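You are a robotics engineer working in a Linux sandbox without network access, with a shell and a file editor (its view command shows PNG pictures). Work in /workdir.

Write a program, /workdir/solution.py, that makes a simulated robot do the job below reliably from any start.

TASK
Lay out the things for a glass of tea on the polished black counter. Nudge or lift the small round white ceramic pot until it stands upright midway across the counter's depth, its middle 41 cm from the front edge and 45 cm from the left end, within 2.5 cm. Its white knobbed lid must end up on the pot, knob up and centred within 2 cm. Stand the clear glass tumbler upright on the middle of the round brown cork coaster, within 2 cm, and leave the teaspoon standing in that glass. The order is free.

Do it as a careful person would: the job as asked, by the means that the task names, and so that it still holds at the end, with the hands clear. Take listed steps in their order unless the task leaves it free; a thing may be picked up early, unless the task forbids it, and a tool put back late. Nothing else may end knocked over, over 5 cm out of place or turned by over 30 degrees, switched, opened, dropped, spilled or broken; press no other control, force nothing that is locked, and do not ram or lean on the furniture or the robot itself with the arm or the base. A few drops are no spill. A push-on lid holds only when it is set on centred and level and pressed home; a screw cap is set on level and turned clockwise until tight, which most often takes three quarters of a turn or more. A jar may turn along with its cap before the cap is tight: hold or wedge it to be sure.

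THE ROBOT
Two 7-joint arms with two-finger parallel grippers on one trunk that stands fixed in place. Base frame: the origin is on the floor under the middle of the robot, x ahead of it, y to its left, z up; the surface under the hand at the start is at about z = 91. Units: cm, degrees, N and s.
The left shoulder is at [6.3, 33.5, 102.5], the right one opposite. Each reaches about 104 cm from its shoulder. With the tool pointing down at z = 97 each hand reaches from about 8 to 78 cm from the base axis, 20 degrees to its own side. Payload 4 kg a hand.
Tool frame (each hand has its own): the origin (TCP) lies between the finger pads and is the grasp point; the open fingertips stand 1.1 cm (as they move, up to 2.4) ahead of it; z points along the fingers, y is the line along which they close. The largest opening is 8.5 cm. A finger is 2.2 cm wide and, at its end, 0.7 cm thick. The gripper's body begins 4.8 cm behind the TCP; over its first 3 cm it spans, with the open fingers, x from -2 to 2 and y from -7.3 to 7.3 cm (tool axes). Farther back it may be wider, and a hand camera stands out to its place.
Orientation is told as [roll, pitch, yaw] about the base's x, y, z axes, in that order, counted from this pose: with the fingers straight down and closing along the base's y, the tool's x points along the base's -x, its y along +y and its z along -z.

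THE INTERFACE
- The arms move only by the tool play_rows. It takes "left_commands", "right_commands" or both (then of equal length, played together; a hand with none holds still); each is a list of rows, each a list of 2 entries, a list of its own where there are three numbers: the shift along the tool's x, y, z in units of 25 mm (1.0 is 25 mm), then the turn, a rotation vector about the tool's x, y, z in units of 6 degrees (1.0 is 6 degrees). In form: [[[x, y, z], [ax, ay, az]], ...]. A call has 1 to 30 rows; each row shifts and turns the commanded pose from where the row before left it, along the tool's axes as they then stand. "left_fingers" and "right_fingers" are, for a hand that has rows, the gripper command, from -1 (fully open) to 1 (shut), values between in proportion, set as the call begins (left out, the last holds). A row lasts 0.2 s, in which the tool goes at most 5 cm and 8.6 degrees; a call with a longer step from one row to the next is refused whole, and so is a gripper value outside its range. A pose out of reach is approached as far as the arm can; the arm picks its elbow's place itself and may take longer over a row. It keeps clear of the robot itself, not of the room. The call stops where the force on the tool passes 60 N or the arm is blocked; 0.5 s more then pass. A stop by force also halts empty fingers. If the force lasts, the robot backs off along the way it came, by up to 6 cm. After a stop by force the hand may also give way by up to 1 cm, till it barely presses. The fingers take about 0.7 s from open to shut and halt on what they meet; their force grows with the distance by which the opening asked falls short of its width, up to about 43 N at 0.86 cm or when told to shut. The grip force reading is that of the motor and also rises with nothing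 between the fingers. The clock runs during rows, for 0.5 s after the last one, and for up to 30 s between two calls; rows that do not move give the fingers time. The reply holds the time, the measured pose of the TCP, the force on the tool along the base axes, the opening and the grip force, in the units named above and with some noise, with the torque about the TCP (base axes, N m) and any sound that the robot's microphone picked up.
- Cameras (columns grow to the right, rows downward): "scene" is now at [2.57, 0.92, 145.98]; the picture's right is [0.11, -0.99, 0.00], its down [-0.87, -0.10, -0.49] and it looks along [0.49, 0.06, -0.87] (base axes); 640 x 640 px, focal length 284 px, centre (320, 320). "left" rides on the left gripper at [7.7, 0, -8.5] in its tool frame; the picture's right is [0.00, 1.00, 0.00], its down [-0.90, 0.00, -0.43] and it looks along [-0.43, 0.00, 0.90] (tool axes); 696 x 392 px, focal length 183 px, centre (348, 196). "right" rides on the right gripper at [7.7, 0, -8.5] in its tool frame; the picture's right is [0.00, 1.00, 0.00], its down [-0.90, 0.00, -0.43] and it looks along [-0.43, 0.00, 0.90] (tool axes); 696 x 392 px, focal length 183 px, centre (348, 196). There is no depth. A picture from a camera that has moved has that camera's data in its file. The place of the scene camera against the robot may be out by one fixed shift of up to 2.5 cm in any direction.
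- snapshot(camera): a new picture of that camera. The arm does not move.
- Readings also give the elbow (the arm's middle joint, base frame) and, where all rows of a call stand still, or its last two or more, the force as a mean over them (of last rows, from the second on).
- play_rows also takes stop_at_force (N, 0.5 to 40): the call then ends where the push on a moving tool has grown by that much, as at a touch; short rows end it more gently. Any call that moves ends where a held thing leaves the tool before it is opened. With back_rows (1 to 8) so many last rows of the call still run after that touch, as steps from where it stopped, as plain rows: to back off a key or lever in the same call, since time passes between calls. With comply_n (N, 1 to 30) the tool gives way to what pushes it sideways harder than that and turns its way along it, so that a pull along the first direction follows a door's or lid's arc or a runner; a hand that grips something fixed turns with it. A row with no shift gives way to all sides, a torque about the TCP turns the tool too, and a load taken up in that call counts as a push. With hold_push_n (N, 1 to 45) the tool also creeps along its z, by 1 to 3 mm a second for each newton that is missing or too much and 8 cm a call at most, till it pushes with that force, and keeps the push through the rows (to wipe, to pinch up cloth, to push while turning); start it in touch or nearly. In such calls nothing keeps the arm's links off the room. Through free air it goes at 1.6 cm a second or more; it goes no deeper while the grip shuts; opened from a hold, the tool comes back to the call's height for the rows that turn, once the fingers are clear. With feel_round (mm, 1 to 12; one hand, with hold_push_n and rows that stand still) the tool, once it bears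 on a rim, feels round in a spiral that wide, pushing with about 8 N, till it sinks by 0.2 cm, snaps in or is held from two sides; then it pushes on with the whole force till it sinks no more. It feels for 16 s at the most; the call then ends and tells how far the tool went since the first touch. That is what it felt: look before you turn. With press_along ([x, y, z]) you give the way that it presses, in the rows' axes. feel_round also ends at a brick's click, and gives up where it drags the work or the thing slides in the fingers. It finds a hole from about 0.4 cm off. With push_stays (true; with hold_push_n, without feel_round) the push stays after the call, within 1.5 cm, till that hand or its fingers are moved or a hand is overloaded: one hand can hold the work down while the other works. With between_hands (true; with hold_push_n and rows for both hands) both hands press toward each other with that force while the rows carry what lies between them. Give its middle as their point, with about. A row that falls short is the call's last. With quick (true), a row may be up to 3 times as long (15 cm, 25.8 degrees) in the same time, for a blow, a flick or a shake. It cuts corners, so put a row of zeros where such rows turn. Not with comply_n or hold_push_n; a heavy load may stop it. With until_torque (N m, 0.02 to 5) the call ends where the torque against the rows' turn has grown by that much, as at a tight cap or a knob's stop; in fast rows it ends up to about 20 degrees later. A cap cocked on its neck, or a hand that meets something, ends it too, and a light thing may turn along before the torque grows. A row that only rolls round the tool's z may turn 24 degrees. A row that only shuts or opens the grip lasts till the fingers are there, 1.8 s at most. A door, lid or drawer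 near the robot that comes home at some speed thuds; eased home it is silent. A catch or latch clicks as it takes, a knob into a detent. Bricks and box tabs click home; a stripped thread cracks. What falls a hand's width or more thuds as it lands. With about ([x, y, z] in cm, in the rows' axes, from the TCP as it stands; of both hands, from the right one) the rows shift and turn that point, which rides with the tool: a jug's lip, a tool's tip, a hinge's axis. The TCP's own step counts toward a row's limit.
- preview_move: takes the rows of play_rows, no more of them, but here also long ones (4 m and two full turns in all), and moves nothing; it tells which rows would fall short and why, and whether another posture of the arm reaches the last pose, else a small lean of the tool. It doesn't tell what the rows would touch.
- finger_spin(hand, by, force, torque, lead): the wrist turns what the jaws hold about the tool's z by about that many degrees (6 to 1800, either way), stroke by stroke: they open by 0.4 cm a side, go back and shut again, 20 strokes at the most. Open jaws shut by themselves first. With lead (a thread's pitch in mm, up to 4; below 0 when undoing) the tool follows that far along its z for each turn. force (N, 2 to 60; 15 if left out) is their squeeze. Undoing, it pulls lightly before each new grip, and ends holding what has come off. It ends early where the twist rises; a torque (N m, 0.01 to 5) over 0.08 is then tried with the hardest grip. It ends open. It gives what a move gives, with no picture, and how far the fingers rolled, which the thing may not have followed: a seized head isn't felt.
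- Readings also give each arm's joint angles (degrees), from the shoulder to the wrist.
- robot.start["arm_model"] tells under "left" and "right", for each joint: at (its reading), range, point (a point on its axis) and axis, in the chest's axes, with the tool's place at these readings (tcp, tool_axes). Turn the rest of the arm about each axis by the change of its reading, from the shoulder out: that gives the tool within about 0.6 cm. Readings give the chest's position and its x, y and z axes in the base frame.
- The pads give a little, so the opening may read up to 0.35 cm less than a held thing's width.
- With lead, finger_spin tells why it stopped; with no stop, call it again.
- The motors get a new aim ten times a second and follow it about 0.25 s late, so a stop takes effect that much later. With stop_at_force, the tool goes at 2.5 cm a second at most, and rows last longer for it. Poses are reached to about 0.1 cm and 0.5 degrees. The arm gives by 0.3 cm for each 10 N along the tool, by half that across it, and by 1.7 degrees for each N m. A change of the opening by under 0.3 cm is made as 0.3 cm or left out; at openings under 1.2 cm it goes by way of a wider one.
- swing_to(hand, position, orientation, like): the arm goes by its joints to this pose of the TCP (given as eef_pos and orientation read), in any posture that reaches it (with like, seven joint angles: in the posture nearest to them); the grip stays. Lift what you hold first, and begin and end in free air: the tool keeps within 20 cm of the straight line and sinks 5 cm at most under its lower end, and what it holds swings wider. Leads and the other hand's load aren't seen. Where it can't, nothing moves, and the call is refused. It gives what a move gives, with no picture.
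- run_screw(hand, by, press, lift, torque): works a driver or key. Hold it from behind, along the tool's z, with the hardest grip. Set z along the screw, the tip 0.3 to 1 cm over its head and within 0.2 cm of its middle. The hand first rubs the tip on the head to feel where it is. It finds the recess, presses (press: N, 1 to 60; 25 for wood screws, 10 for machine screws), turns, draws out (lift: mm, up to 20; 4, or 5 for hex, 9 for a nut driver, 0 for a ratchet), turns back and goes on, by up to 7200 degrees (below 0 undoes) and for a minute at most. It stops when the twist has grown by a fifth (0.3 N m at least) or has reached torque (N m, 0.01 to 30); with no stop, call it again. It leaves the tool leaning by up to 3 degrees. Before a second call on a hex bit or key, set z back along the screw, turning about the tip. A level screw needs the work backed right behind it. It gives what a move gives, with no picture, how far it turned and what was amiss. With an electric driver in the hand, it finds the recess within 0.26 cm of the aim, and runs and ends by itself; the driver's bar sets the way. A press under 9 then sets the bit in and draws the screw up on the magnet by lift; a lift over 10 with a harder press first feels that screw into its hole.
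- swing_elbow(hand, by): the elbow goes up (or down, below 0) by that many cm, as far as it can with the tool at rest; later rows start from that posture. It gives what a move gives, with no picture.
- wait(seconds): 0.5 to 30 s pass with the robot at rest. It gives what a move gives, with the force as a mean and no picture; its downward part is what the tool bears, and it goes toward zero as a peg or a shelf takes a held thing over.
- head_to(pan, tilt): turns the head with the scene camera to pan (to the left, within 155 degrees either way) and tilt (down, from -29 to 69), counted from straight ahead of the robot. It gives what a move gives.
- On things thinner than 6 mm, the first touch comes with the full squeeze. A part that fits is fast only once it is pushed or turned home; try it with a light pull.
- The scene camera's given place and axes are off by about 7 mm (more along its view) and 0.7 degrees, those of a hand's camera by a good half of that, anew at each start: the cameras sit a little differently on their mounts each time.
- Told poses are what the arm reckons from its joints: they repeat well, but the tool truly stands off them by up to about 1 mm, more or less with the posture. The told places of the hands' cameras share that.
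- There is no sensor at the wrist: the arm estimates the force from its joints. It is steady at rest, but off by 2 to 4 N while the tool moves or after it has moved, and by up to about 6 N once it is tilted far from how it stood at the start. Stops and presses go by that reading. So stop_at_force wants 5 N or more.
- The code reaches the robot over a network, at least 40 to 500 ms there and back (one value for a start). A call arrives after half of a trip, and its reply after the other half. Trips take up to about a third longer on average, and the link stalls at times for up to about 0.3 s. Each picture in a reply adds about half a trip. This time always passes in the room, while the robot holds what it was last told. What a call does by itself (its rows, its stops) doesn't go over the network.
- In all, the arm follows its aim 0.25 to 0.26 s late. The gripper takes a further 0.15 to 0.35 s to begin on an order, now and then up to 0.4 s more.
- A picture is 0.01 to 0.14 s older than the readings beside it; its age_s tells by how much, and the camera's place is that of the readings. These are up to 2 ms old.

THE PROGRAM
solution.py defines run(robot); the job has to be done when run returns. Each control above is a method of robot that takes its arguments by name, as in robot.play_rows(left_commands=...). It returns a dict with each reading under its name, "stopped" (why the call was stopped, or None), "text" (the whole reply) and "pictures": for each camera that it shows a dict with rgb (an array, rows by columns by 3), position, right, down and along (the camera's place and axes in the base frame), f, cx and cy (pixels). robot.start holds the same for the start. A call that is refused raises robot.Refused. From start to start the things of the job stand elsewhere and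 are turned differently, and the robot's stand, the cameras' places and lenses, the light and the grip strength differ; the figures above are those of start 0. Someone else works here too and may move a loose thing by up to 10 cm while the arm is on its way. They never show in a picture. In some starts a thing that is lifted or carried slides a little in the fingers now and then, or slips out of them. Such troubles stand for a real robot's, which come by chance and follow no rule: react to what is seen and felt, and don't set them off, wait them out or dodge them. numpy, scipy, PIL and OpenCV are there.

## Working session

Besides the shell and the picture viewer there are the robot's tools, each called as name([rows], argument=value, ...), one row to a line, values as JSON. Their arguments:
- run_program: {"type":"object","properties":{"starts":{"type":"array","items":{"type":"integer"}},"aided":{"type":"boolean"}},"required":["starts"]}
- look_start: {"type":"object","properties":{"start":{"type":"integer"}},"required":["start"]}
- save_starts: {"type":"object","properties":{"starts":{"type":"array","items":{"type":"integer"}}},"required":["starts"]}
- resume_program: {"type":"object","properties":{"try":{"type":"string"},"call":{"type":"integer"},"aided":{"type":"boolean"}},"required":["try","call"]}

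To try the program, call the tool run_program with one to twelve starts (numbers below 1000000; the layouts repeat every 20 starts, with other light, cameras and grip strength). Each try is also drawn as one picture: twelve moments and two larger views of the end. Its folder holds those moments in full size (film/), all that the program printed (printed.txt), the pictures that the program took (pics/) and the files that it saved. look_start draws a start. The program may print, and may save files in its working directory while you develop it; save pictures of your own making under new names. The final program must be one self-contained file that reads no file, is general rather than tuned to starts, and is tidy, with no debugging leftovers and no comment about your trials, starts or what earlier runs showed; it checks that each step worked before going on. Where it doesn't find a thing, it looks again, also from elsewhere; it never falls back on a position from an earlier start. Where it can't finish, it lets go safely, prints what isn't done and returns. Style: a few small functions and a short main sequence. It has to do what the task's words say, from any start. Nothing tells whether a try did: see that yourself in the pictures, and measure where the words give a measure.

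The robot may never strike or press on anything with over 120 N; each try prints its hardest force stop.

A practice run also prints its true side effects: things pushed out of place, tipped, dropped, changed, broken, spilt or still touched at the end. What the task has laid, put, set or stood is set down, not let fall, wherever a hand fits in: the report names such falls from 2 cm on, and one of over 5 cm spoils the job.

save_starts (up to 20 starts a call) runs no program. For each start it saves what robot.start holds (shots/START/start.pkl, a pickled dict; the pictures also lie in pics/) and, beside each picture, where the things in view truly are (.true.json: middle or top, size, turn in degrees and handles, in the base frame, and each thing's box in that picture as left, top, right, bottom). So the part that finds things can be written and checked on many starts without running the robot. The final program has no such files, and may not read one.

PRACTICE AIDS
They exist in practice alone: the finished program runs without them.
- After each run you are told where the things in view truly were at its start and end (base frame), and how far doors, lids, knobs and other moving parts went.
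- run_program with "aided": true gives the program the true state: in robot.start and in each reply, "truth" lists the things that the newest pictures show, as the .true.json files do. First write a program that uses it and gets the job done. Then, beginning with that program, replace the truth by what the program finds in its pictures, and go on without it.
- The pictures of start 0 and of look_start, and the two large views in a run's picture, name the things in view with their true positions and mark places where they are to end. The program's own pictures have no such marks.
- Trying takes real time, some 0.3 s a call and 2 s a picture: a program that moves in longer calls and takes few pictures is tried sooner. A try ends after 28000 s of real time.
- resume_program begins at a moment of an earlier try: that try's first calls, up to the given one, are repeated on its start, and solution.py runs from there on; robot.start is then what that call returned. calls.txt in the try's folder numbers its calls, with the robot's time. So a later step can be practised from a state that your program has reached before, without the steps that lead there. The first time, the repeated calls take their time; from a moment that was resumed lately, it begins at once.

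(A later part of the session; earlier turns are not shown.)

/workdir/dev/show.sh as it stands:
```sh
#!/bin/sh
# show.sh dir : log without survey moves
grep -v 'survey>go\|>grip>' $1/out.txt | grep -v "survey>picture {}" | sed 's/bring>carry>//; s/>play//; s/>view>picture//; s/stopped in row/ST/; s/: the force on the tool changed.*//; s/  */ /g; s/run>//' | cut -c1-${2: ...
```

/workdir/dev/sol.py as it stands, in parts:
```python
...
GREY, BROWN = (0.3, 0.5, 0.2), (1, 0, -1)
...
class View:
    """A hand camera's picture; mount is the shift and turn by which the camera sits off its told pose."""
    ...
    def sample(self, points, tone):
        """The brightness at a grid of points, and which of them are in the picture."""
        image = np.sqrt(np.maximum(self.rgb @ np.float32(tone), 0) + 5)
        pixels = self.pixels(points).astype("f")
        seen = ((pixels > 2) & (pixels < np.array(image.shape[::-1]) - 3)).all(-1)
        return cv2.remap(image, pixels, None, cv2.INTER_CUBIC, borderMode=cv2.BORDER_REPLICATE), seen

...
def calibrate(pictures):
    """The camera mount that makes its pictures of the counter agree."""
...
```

View /workdir/pics/sheet.png

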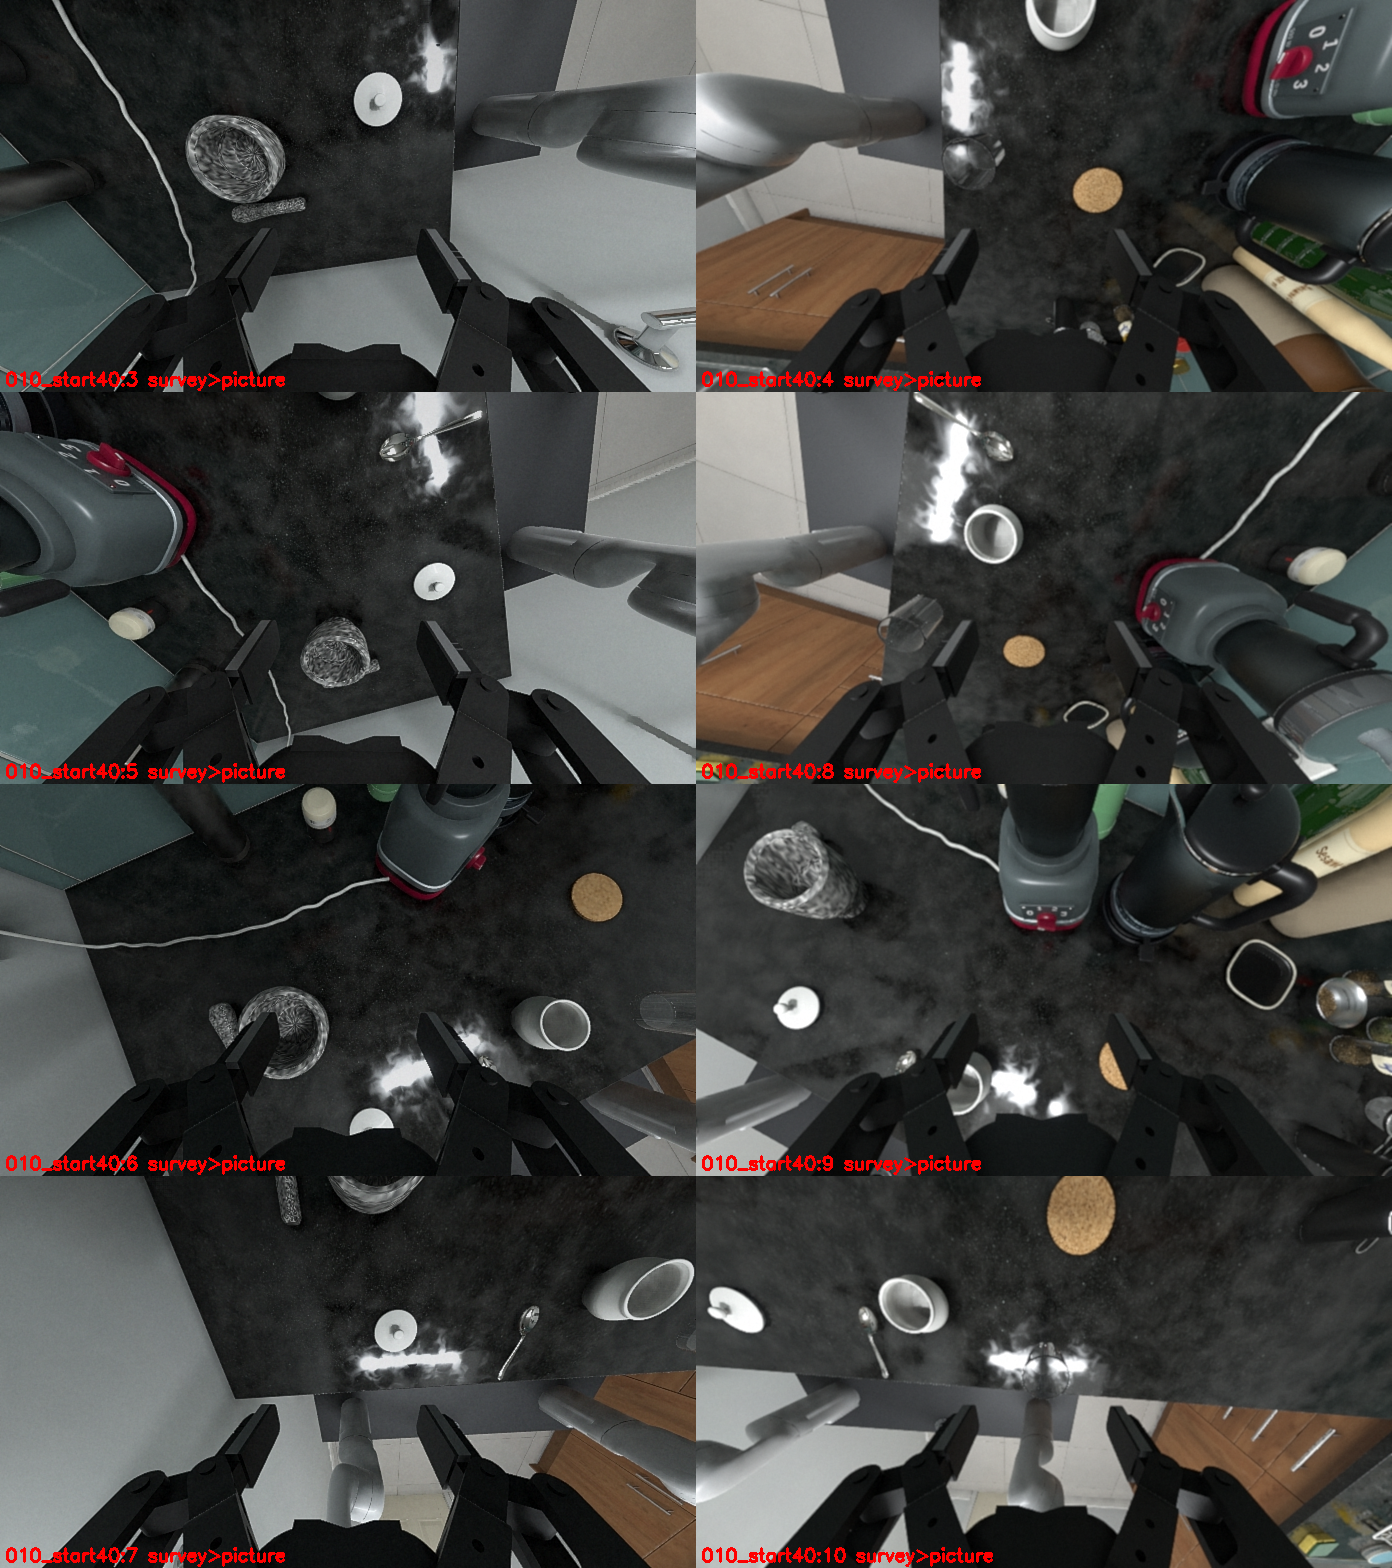

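```bash
cd /workdir; cat > dev/surveys.py <<'E'
"""Cache all logged surveys as (name, [(picture, mount)], truth)."""
import sys,glob,pickle,os,numpy as np
sys.path.insert(0,'/workdir/dev'); import sol
from multiprocessing import Pool
def one(d):
    out=d+'/surveys.pkl'
    if os.path.exists(out) or not os.path.exists(d+'/log.pkl'): return
    L=pickle.load(open(d+'/log.pkl','rb')); S=[]; cur=[]
    n=int(sys.argv[2])
    for e in L+[dict(tag='')]:
        if 'survey' in e['tag'] and len(cur)<n: cur.append(e); continue
        if len(cur)==n: S.append(cur)
        cur=[e] if 'survey' in e['tag'] else []
    res=[]
    for s in S[:3]+S[3:][-2:]:
        v=[]
        for h in('left','right'):
            P=[e['pic'] for e in s if e['cam']==h]; m=sol.calibrate(P); v+=[(p,m) for p in P]
        res.append((v,s[-1]['truth']))
    pickle.dump(res,open(out,'wb'))
def load(pat):
    for d in sorted(glob.glob(f'/workdir/runs/{pat}_start*')):
        if os.path.exists(d+'/surveys.pkl'):
            for k,(v,t) in enumerate(pickle.load(open(d+'/surveys.pkl','rb'))): yield d.split('/')[-1]+f'#{k}',[sol.View(p,m) for p,m in v],t
if __name__=='__main__':
    with Pool(2) as p: p.map(one,glob.glob(f'/workdir/runs/{sys.argv[1]}_start*'))
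E
export OMP_NUM_THREADS=1; time python3 dev/surveys.py 010 8; python3 - <<'E'
import sys; sys.path.insert(0,'/workdir/dev')
import surveys
for n,v,t in surveys.load('010'):
    if t['teaspoon']['centre'][2]>95: print(n,{k:v for k,v in t['teaspoon'].items() if k not in('box',)}); break
E
```

```text
010_start40#3 {'name': 'teaspoon', 'centre': [56.7, -36.2, 98.7], 'size': [14.9, 3.2, 1.5], 'yaw': -166.0, 'tilt': 53, 'foot_top_z': [92.2, 105.2], 'handles': [[57.9, -35.9, 100.3]]}
real	0m55.300s
user	1m30.076s
sys	0m5.562s
```

```bash
cd /workdir; cat > dev/t_lean.py <<'E'
import sys; sys.path.insert(0,'/workdir/dev')
import surveys, sol, numpy as np, cv2
from sol import *
def centre_line(flip=1):
    along=np.linspace(-7,1.8,14)
    side=(along+1j*(0.75+flip*(np.interp(along,[-5.5,2,7.4],[0.2,1.4,0.8])-0.75)))*np.exp(-1j*np.radians(53))
    return side.real-2.2, side.imag+6.65
print(np.round(centre_line(),2))
D=list(surveys.load('010'))
def score(views,g,line,tone,w,n):
    r,h=line; hd=np.radians(np.arange(0,360,2.))[:,None]
    P=np.stack([g[0]+r*np.cos(hd),g[1]+r*np.sin(hd),g[2]+h+0*hd],-1)
    S=[];N=[]
    for v in views:
        ray=P-v.position; t=np.gradient(P,axis=1); side=np.cross(ray,t); side*=w/np.linalg.norm(side,axis=-1,keepdims=True)
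        (a,s),(b,_),(c,_)=(v.sample(P+k*side,tone) for k in(0,1,-1))
        S.append((s*np.tanh(np.maximum(a-np.maximum(b,c),0)/n)).mean(1)); N.append(s.mean(1))
    S=np.array(S); sc=np.sort(S,0)[-3:].mean(0)
    return sc.max(), np.degrees(hd[sc.argmax(),0]), np.sort(S[:,sc.argmax()])[::-1][:4].round(2)
for tone,w,n in [((0,0,1),0.9,1.),((0,0,1),0.9,2.),(GREY,0.9,1.)]:
    pos=[];neg=[]
    for name,views,t in D:
        g=np.array(t['tumbler']['centre'])-[0,0,4.6]; sp=t['teaspoon']
        s=score(views,g,centre_line(),tone,w,n)
        (pos if sp['centre'][2]>95 else neg).append((round(float(s[0]),2),name,round(s[1]-sp['yaw'])%360,s[2]))
    print(tone,w,n,len(pos),len(neg)); print(*sorted(pos,key=lambda r:r[0])[:4],sep='\n'); print(*sorted(neg,key=lambda r:r[0])[-3:],sep='\n')
E
python3 dev/t_lean.py
```

```text
[[-6.25 -5.85 -5.44 -4.96 -4.47 -3.98 -3.48 -2.99 -2.49 -2.   -1.51 -1.01
  -0.52 -0.02]
 [12.36 11.82 11.28 10.79 10.31  9.84  9.36  8.89  8.41  7.94  7.46  6.99
   6.51  6.04]]
(0, 0, 1) 0.9 1.0 23 22
(0.65, '010_start48#3', 1, array([0.91, 0.56, 0.47, 0.14], dtype=float32))
(0.66, '010_start48#1', 3, array([0.88, 0.59, 0.53, 0.29], dtype=float32))
(0.66, '010_start48#2', 355, array([0.79, 0.61, 0.57, 0.25], dtype=float32))
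(0.66, '010_start48#4', 3, array([0.93, 0.53, 0.53, 0.42], dtype=float32))
(0.33, '010_start43#2', 255, array([0.44, 0.39, 0.16, 0.03], dtype=float32))
(0.34, '010_start41#0', 121, array([0.72, 0.18, 0.12, 0.09], dtype=float32))
(0.36, '010_start41#1', 209, array([0.61, 0.25, 0.22, 0.16], dtype=float32))
(0, 0, 1) 0.9 2.0 23 22
(0.52, '010_start48#3', 1, array([0.79, 0.43, 0.35, 0.12], dtype=float32))
(0.53, '010_start48#1', 3, array([0.75, 0.43, 0.42, 0.22], dtype=float32))
(0.54, '010_start48#4', 3, array([0.85, 0.42, 0.37, 0.34], dtype=float32))
(0.57, '010_start48#2', 3, array([0.83, 0.47, 0.4 , 0.29], dtype=float32))
(0.24, '010_start41#0', 87, array([0.45, 0.16, 0.1 , 0.06], dtype=float32))
(0.27, '010_start41#1', 209, array([0.5 , 0.17, 0.15, 0.11], dtype=float32))
(0.27, '010_start48#0', 306, array([0.58, 0.15, 0.06, 0.  ], dtype=float32))
(0.3, 0.5, 0.2) 0.9 1.0 23 22
(0.49, '010_start48#3', 355, array([0.76, 0.37, 0.34, 0.3 ], dtype=float32))
(0.5, '010_start48#1', 3, array([0.8 , 0.42, 0.29, 0.17], dtype=float32))
(0.51, '010_start48#4', 3, array([0.79, 0.41, 0.33, 0.27], dtype=float32))
(0.54, '010_start48#2', 3, array([0.82, 0.42, 0.4 , 0.34], dtype=float32))
(0.33, '010_start41#0', 121, array([0.69, 0.19, 0.12, 0.09], dtype=float32))
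(0.33, '010_start46#1', 256, array([0.4 , 0.39, 0.2 , 0.11], dtype=float32))
(0.37, '010_start41#1', 209, array([0.61, 0.3 , 0.2 , 0.17], dtype=float32))
```

```bash
cd /workdir; cat > dev/t_lean2.py <<'E'
import sys; sys.path.insert(0,'/workdir/dev')
import surveys, sol, numpy as np, cv2
from sol import *
D=list(surveys.load('010'))
def score(views,g,r,h,w,top):
    hd=np.radians(np.arange(0,360,2.))[:,None]
    P=np.stack([g[0]+r*np.cos(hd),g[1]+r*np.sin(hd),g[2]+h+0*hd],-1)
    S=[]
    for v in views:
        side=np.cross(P-v.position,np.gradient(P,axis=1)); side*=w/np.linalg.norm(side,axis=-1,keepdims=True)
        (a,s),(b,_),(c,_)=(v.sample(P+k*side,(0,0,1)) for k in(0,1,-1))
        S.append((s*np.clip(a-np.maximum(b,c),0,1)).mean(1))
    S=np.sort(S,0); sc=S[-top:].mean(0)
    return sc.max()
for (r0,h0,r1,h1,w,top) in [(-6,12.1,0,6,.9,3),(-6,12.1,-1.5,7.5,.9,3),(-6,12.1,-3,9,.9,3),(-6,12.1,0,6,.9,4),(-6,12.1,0,6,1.1,3),(-6,12.4,0,6.2,.9,3),(-6,11.8,0,5.8,.9,3),(-6,12.1,0,6,.9,2),(-6.5,12.9,0,5.8,.9,3)]:
    pos=[];neg=[]
    for name,views,t in D:
        g=np.array(t['tumbler']['centre'])-[0,0,4.6]; sp=t['teaspoon']
        s=score(views,g,np.linspace(r0,r1,25),np.linspace(h0,h1,25),w,top)
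        (pos if sp['centre'][2]>95 else neg).append(round(float(s),2))
    print(r0,h0,r1,h1,w,top,sorted(pos)[:5],np.median(pos),sorted(neg)[-4:])
E
python3 dev/t_lean2.py
```

```text
-6 12.1 0 6 0.9 3 [0.68, 0.7, 0.72, 0.73, 0.77] 0.85 [0.37, 0.39, 0.44, 0.46]
-6 12.1 -1.5 7.5 0.9 3 [0.69, 0.74, 0.75, 0.76, 0.8] 0.99 [0.41, 0.47, 0.47, 0.48]
-6 12.1 -3 9 0.9 3 [0.7, 0.71, 0.71, 0.8, 0.82] 0.99 [0.47, 0.47, 0.47, 0.51]
-6 12.1 0 6 0.9 4 [0.54, 0.55, 0.58, 0.61, 0.62] 0.79 [0.3, 0.32, 0.36, 0.39]
-6 12.1 0 6 1.1 3 [0.69, 0.7, 0.7, 0.73, 0.73] 0.86 [0.37, 0.4, 0.46, 0.47]
-6 12.4 0 6.2 0.9 3 [0.66, 0.71, 0.71, 0.71, 0.73] 0.85 [0.33, 0.34, 0.35, 0.45]
-6 11.8 0 5.8 0.9 3 [0.7, 0.71, 0.72, 0.72, 0.74] 0.91 [0.37, 0.42, 0.45, 0.5]
-6 12.1 0 6 0.9 2 [0.79, 0.8, 0.8, 0.82, 0.85] 0.91 [0.45, 0.5, 0.56, 0.59]
-6.5 12.9 0 5.8 0.9 3 [0.62, 0.66, 0.68, 0.69, 0.73] 0.86 [0.39, 0.39, 0.39, 0.51]
```

```bash
cd /workdir; grep -n '' runs/010_start41/calls.txt | sed -n '150,175p' | cut -c1-140; dev/show.sh runs/010_start49 200 | grep -B8 -A3 'not seen where' | grep -v '^ way'
```

```text
150:150 280.8 s snapshot
151:151 283.0 s play_rows
152:152 283.1 s snapshot
153:153 286.9 s play_rows
154:154 287.0 s snapshot
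155:155 288.6 s play_rows
156:156 288.7 s snapshot
157:157 297.5 s play_rows
158:158 299.1 s play_rows
159:159 299.2 s snapshot
160:160 302.4 s play_rows
161:161 303.9 s play_rows
162:162 304.0 s snapshot
163:163 306.7 s play_rows
164:164 306.8 s snapshot
165:165 310.2 s play_rows
166:166 310.3 s snapshot
167:167 312.1 s play_rows
168:168 312.2 s snapshot
169:169 314.8 s play_rows
170:170 314.8 s snapshot
171:171 319.0 s play_rows
172:172 319.1 s snapshot
173:173 321.1 s play_rows
174:174 321.1 s snapshot
175:175 330.1 s play_rows
 pic 20 l place {'spoon': ([47.0, -31.0, 110.7], 75)}
 confirm glass [ 36.97 -33.99 91.6 0. 0. ] [-9.76 7.99 0. 0. 0. ] 1.07
 [153] l give_up_load>go n=3 p=[46.99, -29.99, 116.51] q67=[36.0, 36.6] ely=26.4 F=[2.7, -1.3, -0.9] o=0.84 
 [160] l give_up_load>travel>go n=30 p=[39.59, 18.64, 97.52] q67=[64.3, -68.4] ely=32.12 F=[1.0, -1.1, -0.2] o=0.84 
 [161] l give_up_load>travel>go n=5 p=[37.38, 26.1, 96.64] q67=[59.9, -70.0] ely=33.69 F=[1.9, -1.8, 0.4] o=0.84 
 [165] l give_up_load>feel n=14 p=[37.35, 26.06, 93.64] q67=[54.7, -68.0] ely=33.8 F=[0.9, 0.0, 1.3] o=0.84 ST 13 (left hand)
 [168] l give_up_load>let_go>back_off>go n=5 p=[37.72, 27.85, 100.49] q67=[68.0, -69.6] ely=33.8 F=[-0.1, -0.7, -1.0] o=3.04 
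Looking again: the glass is not seen where it should be
 [174] l survey>travel>go n=27 p=[41.98, 33.08, 117.85] q67=[98.3, 98.9] ely=34.58 F=[-0.3, -1.7, -0.1] o=3.04 
 pic 21 l survey>picture {'spoon': ([37.0, 22.8, 91.8], 0)}
```

```bash
cd /workdir; cat > solution.py <<'E'
def run(robot):
    def show(r): print(r['clock'], r['left_elbow'], r['left_joint angles'], r['left_eef_pos'], r['left_orientation'], r['stopped'])
    show(robot.start)
    for by in (2, 10, 10, -3, 10):
        try:
            r = robot.swing_elbow(hand='left', by=by); show(r); print(r['text'][:100].split('\n')[0])
        except robot.Refused as e: print('refused', e)
E
```

```text
(no output)
```

resume_program(try="010_start41", call=174)

```text
start 41: the program ran to its end; ended at 328 s after 5 calls; force stops 0; side effects: none; picture: runs/011_start41/film.png
truly, at the start (base frame, cm): sugar bowl middle [38.5, 8.8, 94.2], turned 167.0 degrees; granite counter top [62.0, -40.0, 91.0], turned -90.0 degrees; sugar bowl lid middle [29.7, 22.7, 92.8], turned 97.0 degrees; tumbler middle [34.8, -4.6, 95.6], turned -165.0 degrees; coaster middle [55.3, -25.7, 91.3], turned 24.0 degrees; teaspoon middle [34.2, 41.5, 91.8], turned 101.0 degrees; glass top [34.8, -4.6, 92.2], turned -165.0 degrees; grinder dial middle [70.2, -16.9, 98.2], turned to 0.0 degrees (shut 0.0, open 144.0); grinder jar middle [76.9, -11.1, 110.9], turned 115.0 degrees; grinder jar lid middle [77.9, -13.3, 117.2], turned 115.0 degrees; mixer grinder middle [77.9, -13.3, 98.8], turned -65.0 degrees; mortar middle [49.9, 36.0, 95.5], turned -90.0 degrees; kettle lid middle [83.5, -31.5, 110.5], turned to -0.0 degrees (shut 0.0, open 82.0)
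truly, at the end (base frame, cm): sugar bowl middle [64.3, 9.6, 94.2], turned 168.0 degrees; granite counter top [62.0, -40.0, 91.0], turned -90.0 degrees; sugar bowl lid middle [64.4, 9.6, 98.6], turned 21.0 degrees; tumbler middle [55.0, -25.7, 96.2], turned 166.0 degrees; coaster middle [55.3, -25.7, 91.3], turned 24.0 degrees; teaspoon middle [56.4, -24.7, 98.7], turned -150.0 degrees; glass top [55.0, -25.7, 92.8], turned 166.0 degrees; mortar middle [49.9, 36.0, 95.5], turned -90.0 degrees; pestle middle [51.9, 47.5, 92.9], turned -2.0 degrees; grinder dial middle [70.2, -16.9, 98.2], turned to 0.0 degrees (shut 0.0, open 144.0); top drawer middle [47.2, 24.0, 77.9], slid to 0.0 (shut 0.0, open 47.5); kettle switch middle [74.3, -34.8, 94.8], turned to 0.0 degrees (shut 0.0, open 14.0); grinder jar lid middle [77.9, -13.3, 117.2], turned 115.0 degrees; grinder jar middle [76.9, -11.1, 110.9], turned 115.0 degrees
truly, parts that move: grinder dial turns from 0 (shut) to 144 (open) degrees: 0 at the start, 0 to 0 on the way, 0 at the end; kettle lid turns from 0 (shut) to 82 (open) degrees: -0 at the start, -0 to -0 on the way, -0 at the end; top drawer slides from 0 (shut) to 475 (open) mm: 0 at the start, 0 to 0 on the way, 0 at the end; second drawer slides from 0 (shut) to 475 (open) mm: 0 at the start, 0 to 0 on the way, 0 at the end; timer dial turns from 0 (shut) to 355 (open) degrees: 0 at the start, 0 to 0 on the way, 0 at the end; kettle switch turns from 0 (shut) to 14 (open) degrees: 0 at the start, 0 to 0 on the way, 0 at the end
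321.1 [9.59, 42.4, 143.4] [104.8, -14.6, 82.8, 81.6, 14.7, 100.0, -13.8] [38.51, 31.36, 117.99] [-0.1, 0.0, 174.1] None
322.3 [8.61, 39.69, 143.9] [102.4, -10.7, 86.2, 81.6, 10.9, 98.9, -8.6] [38.52, 31.37, 118.0] [-0.1, 0.0, 174.2] None
clock: 322.3
323.5 [7.59, 34.81, 144.49] [100.2, -3.6, 94.5, 81.6, 3.7, 98.0, 0.7] [38.51, 31.35, 117.99] [-0.1, 0.0, 174.1] None
clock: 323.5
324.3 [7.59, 34.81, 144.49] [100.2, -3.7, 94.5, 81.6, 3.8, 98.0, 0.7] [38.51, 31.36, 117.99] [-0.1, 0.0, 174.1] None
clock: 324.3
326.2 [12.0, 46.6, 141.9] [109.7, -21.5, 77.0, 81.5, 21.5, 102.6, -22.8] [38.53, 31.36, 117.99] [-0.1, 0.0, 174.1] None
clock: 326.2
327.9 [7.79, 36.4, 144.39] [100.2, -5.9, 91.2, 81.6, 6.0, 98.2, -2.3] [38.51, 31.37, 117.99] [-0.1, 0.0, 174.2] None
clock: 327.9
```

```bash
cd /workdir; for s in 43 45 47; do echo == $s; dev/show.sh runs/010_start$s 220 | grep -v '^ way\|^left_\|^right_' | grep -A22 'plan lid' | grep -v 'fine\|travel' | sed 's/q67.*F=/F=/'; done
```

```text
== 43
 plan lid pot 13.9 left (0, 10) [39.7 28.9 91. 0. 0. ] [ 69.2 9.7 96.8 345. 0. ]
 pic 25 l pick {}
 confirm lid [39.8 28.86 91. 0. 0. ] [ 0.08 -0.02 0. 0. 0. ] 1.55
 [167] l pick>go n=1 p=[39.49, 28.85, 99.14] F=[0.8, 0.2, -0.2] o=3.96 
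 [170] l pick>feel n=12 p=[39.53, 28.85, 95.63] F=[0.4, -0.9, -0.2] o=3.96 
 [171] l pick>go n=1 p=[39.42, 28.89, 95.62] F=[-0.1, -1.1, -1.4] o=3.96 
 [175] l place>go n=4 p=[39.45, 28.93, 98.63] F=[0.1, -0.2, -0.9] o=1.96 
 pic 26 l place {'l lid': ([61.5, 11.7, 101.5], 0)}
 confirm pot [ 69.16 9.66 91. 345. 0. ] [-0.03 0. 0. 0. 0. ] 2.6
 [182] l place>go n=4 p=[68.76, 9.84, 104.41] F=[1.4, -1.4, -1.4] o=1.96 
 [184] l place>go n=1 p=[68.82, 9.68, 103.44] F=[-1.1, 0.4, -0.4] o=1.96 
 [186] l place>feel n=11 p=[68.91, 9.7, 102.03] F=[1.6, 0.6, -0.9] o=1.96 ST 8 (left hand)
 short 0.61
 [192] l place>seat n=3 p=[68.86, 9.89, 101.32] F=[0.3, 0.1, 0.7] o=1.92 ST 3 (left hand): it sank and bears again, or is held from two sides; the commanded pose is now th
 clock: 191.6
 [196] l let_go>back_off>go n=5 p=[67.63, 10.12, 108.16] F=[1.4, 0.3, 0.0] o=4.0 
 pic 27 l view>picture {' bowl': ([69.1, 9.7, 94.2], 0), 'l lid': ([69.1, 9.8, 98.6], 0)}
 confirm lid [ 69.16 9.78 96.8 345. 0. ] [0.04 0.1 0. 0. 0. ] 1.61
== 45
 plan lid pot 13.1 left (0, 10) [ 55.2 10. 91. 330. 0. ] [ 69.2 9.3 96.8 315. 0. ]
 pic 16 l pick {}
 confirm lid [55.31 9.99 91. 0. 0. ] [ 0.08 -0.05 0. 0. 0. ] 1.71
 [91] l pick>go n=1 p=[55.02, 10.04, 99.0] F=[-2.3, -2.7, 0.9] o=4.03 
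 [94] l pick>feel n=12 p=[55.09, 10.19, 95.53] F=[-0.4, -0.7, -0.2] o=4.03 
 [94] l pick>go n=1 p=[55.05, 10.19, 95.75] F=[-0.7, -0.6, -0.5] o=4.03 
 [98] l place>go n=4 p=[55.13, 10.2, 98.77] F=[-2.2, -0.5, 0.3] o=1.95 
 pic 17 l place {'l lid': ([63.4, 15.0, 101.4], 1)}
 confirm pot [ 69.12 9.33 91. 345. 0. ] [-0.07 0.07 0. 0. 0. ] 2.92
 [102] l place>go n=4 p=[68.98, 9.58, 104.4] F=[-2.0, -1.1, -0.1] o=1.95 
 [103] l place>go n=1 p=[68.87, 9.59, 103.39] F=[-0.7, 0.2, -1.0] o=1.95 
 [106] l place>feel n=10 p=[68.83, 9.56, 101.97] F=[0.3, -0.5, 0.6] o=1.98 ST 8 (left hand)
 short 0.55
 [123] l place>seat n=3 p=[68.91, 9.9, 101.34] F=[-4.7, -3.0, 7.5] o=1.92 
 clock: 122.7
 [127] l let_go>back_off>go n=5 p=[68.22, 11.07, 107.51] F=[-1.0, -1.4, -2.4] o=4.03 
 pic 18 l view>picture {' bowl': ([69.0, 9.6, 94.2], 0), 'l lid': ([69.1, 9.6, 98.6], 0)}
 confirm lid [ 69.08 9.5 96.8 315. 0. ] [-0.05 0.16 0. 0. 0. ] 1.64
== 47
 plan lid pot 14.6 left (0, 10) [ 28.1 15.4 91. 315. 0. ] [64.2 9.3 96.8 15. 0. ]
 pic 16 l pick {}
 confirm lid [28.19 15.53 91. 0. 0. ] [0.11 0.11 0. 0. 0. ] 1.7
 [97] l pick>go n=1 p=[27.99, 15.71, 99.1] F=[1.4, 0.0, -0.7] o=4.03 
 [100] l pick>feel n=12 p=[28.0, 15.75, 95.77] F=[0.7, -1.3, 0.0] o=4.03 
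 [101] l pick>go n=1 p=[28.0, 15.74, 95.62] F=[1.0, -1.4, 0.0] o=4.03 
 [105] l place>go n=4 p=[27.96, 15.72, 98.65] F=[1.2, -0.2, -1.9] o=1.93 
 pic 17 l place {'l lid': ([56.3, 7.2, 101.5], 0)}
 confirm pot [64.14 9.31 91. 15. 0. ] [-0.07 -0.03 0. 0. 0. ] 2.7
 [112] l place>go n=4 p=[63.85, 9.19, 104.4] F=[1.2, -0.6, -0.6] o=1.93 
 [112] l place>go n=1 p=[63.85, 9.27, 103.48] F=[1.8, 0.3, -1.3] o=1.93 
 [115] l place>feel n=11 p=[63.85, 9.31, 102.02] F=[1.7, 0.0, -0.3] o=1.93 ST 8 (left hand)
 short 0.6
 [120] l place>seat n=3 p=[63.92, 9.29, 101.4] F=[0.9, -0.1, -0.1] o=1.93 ST 3 (left hand): it sank and bears again, or is held from two sides; the commanded pose is now th
 clock: 120.2
 [124] l let_go>back_off>go n=5 p=[62.59, 9.06, 108.35] F=[0.9, 0.2, -2.3] o=4.0 
 pic 18 l view>picture {' bowl': ([64.0, 9.4, 94.2], 0), 'l lid': ([64.1, 9.4, 98.6], 0)}
 confirm lid [64.19 9.34 96.8 15. 0. ] [0.04 0.03 0. 0. 0. ] 1.77
```

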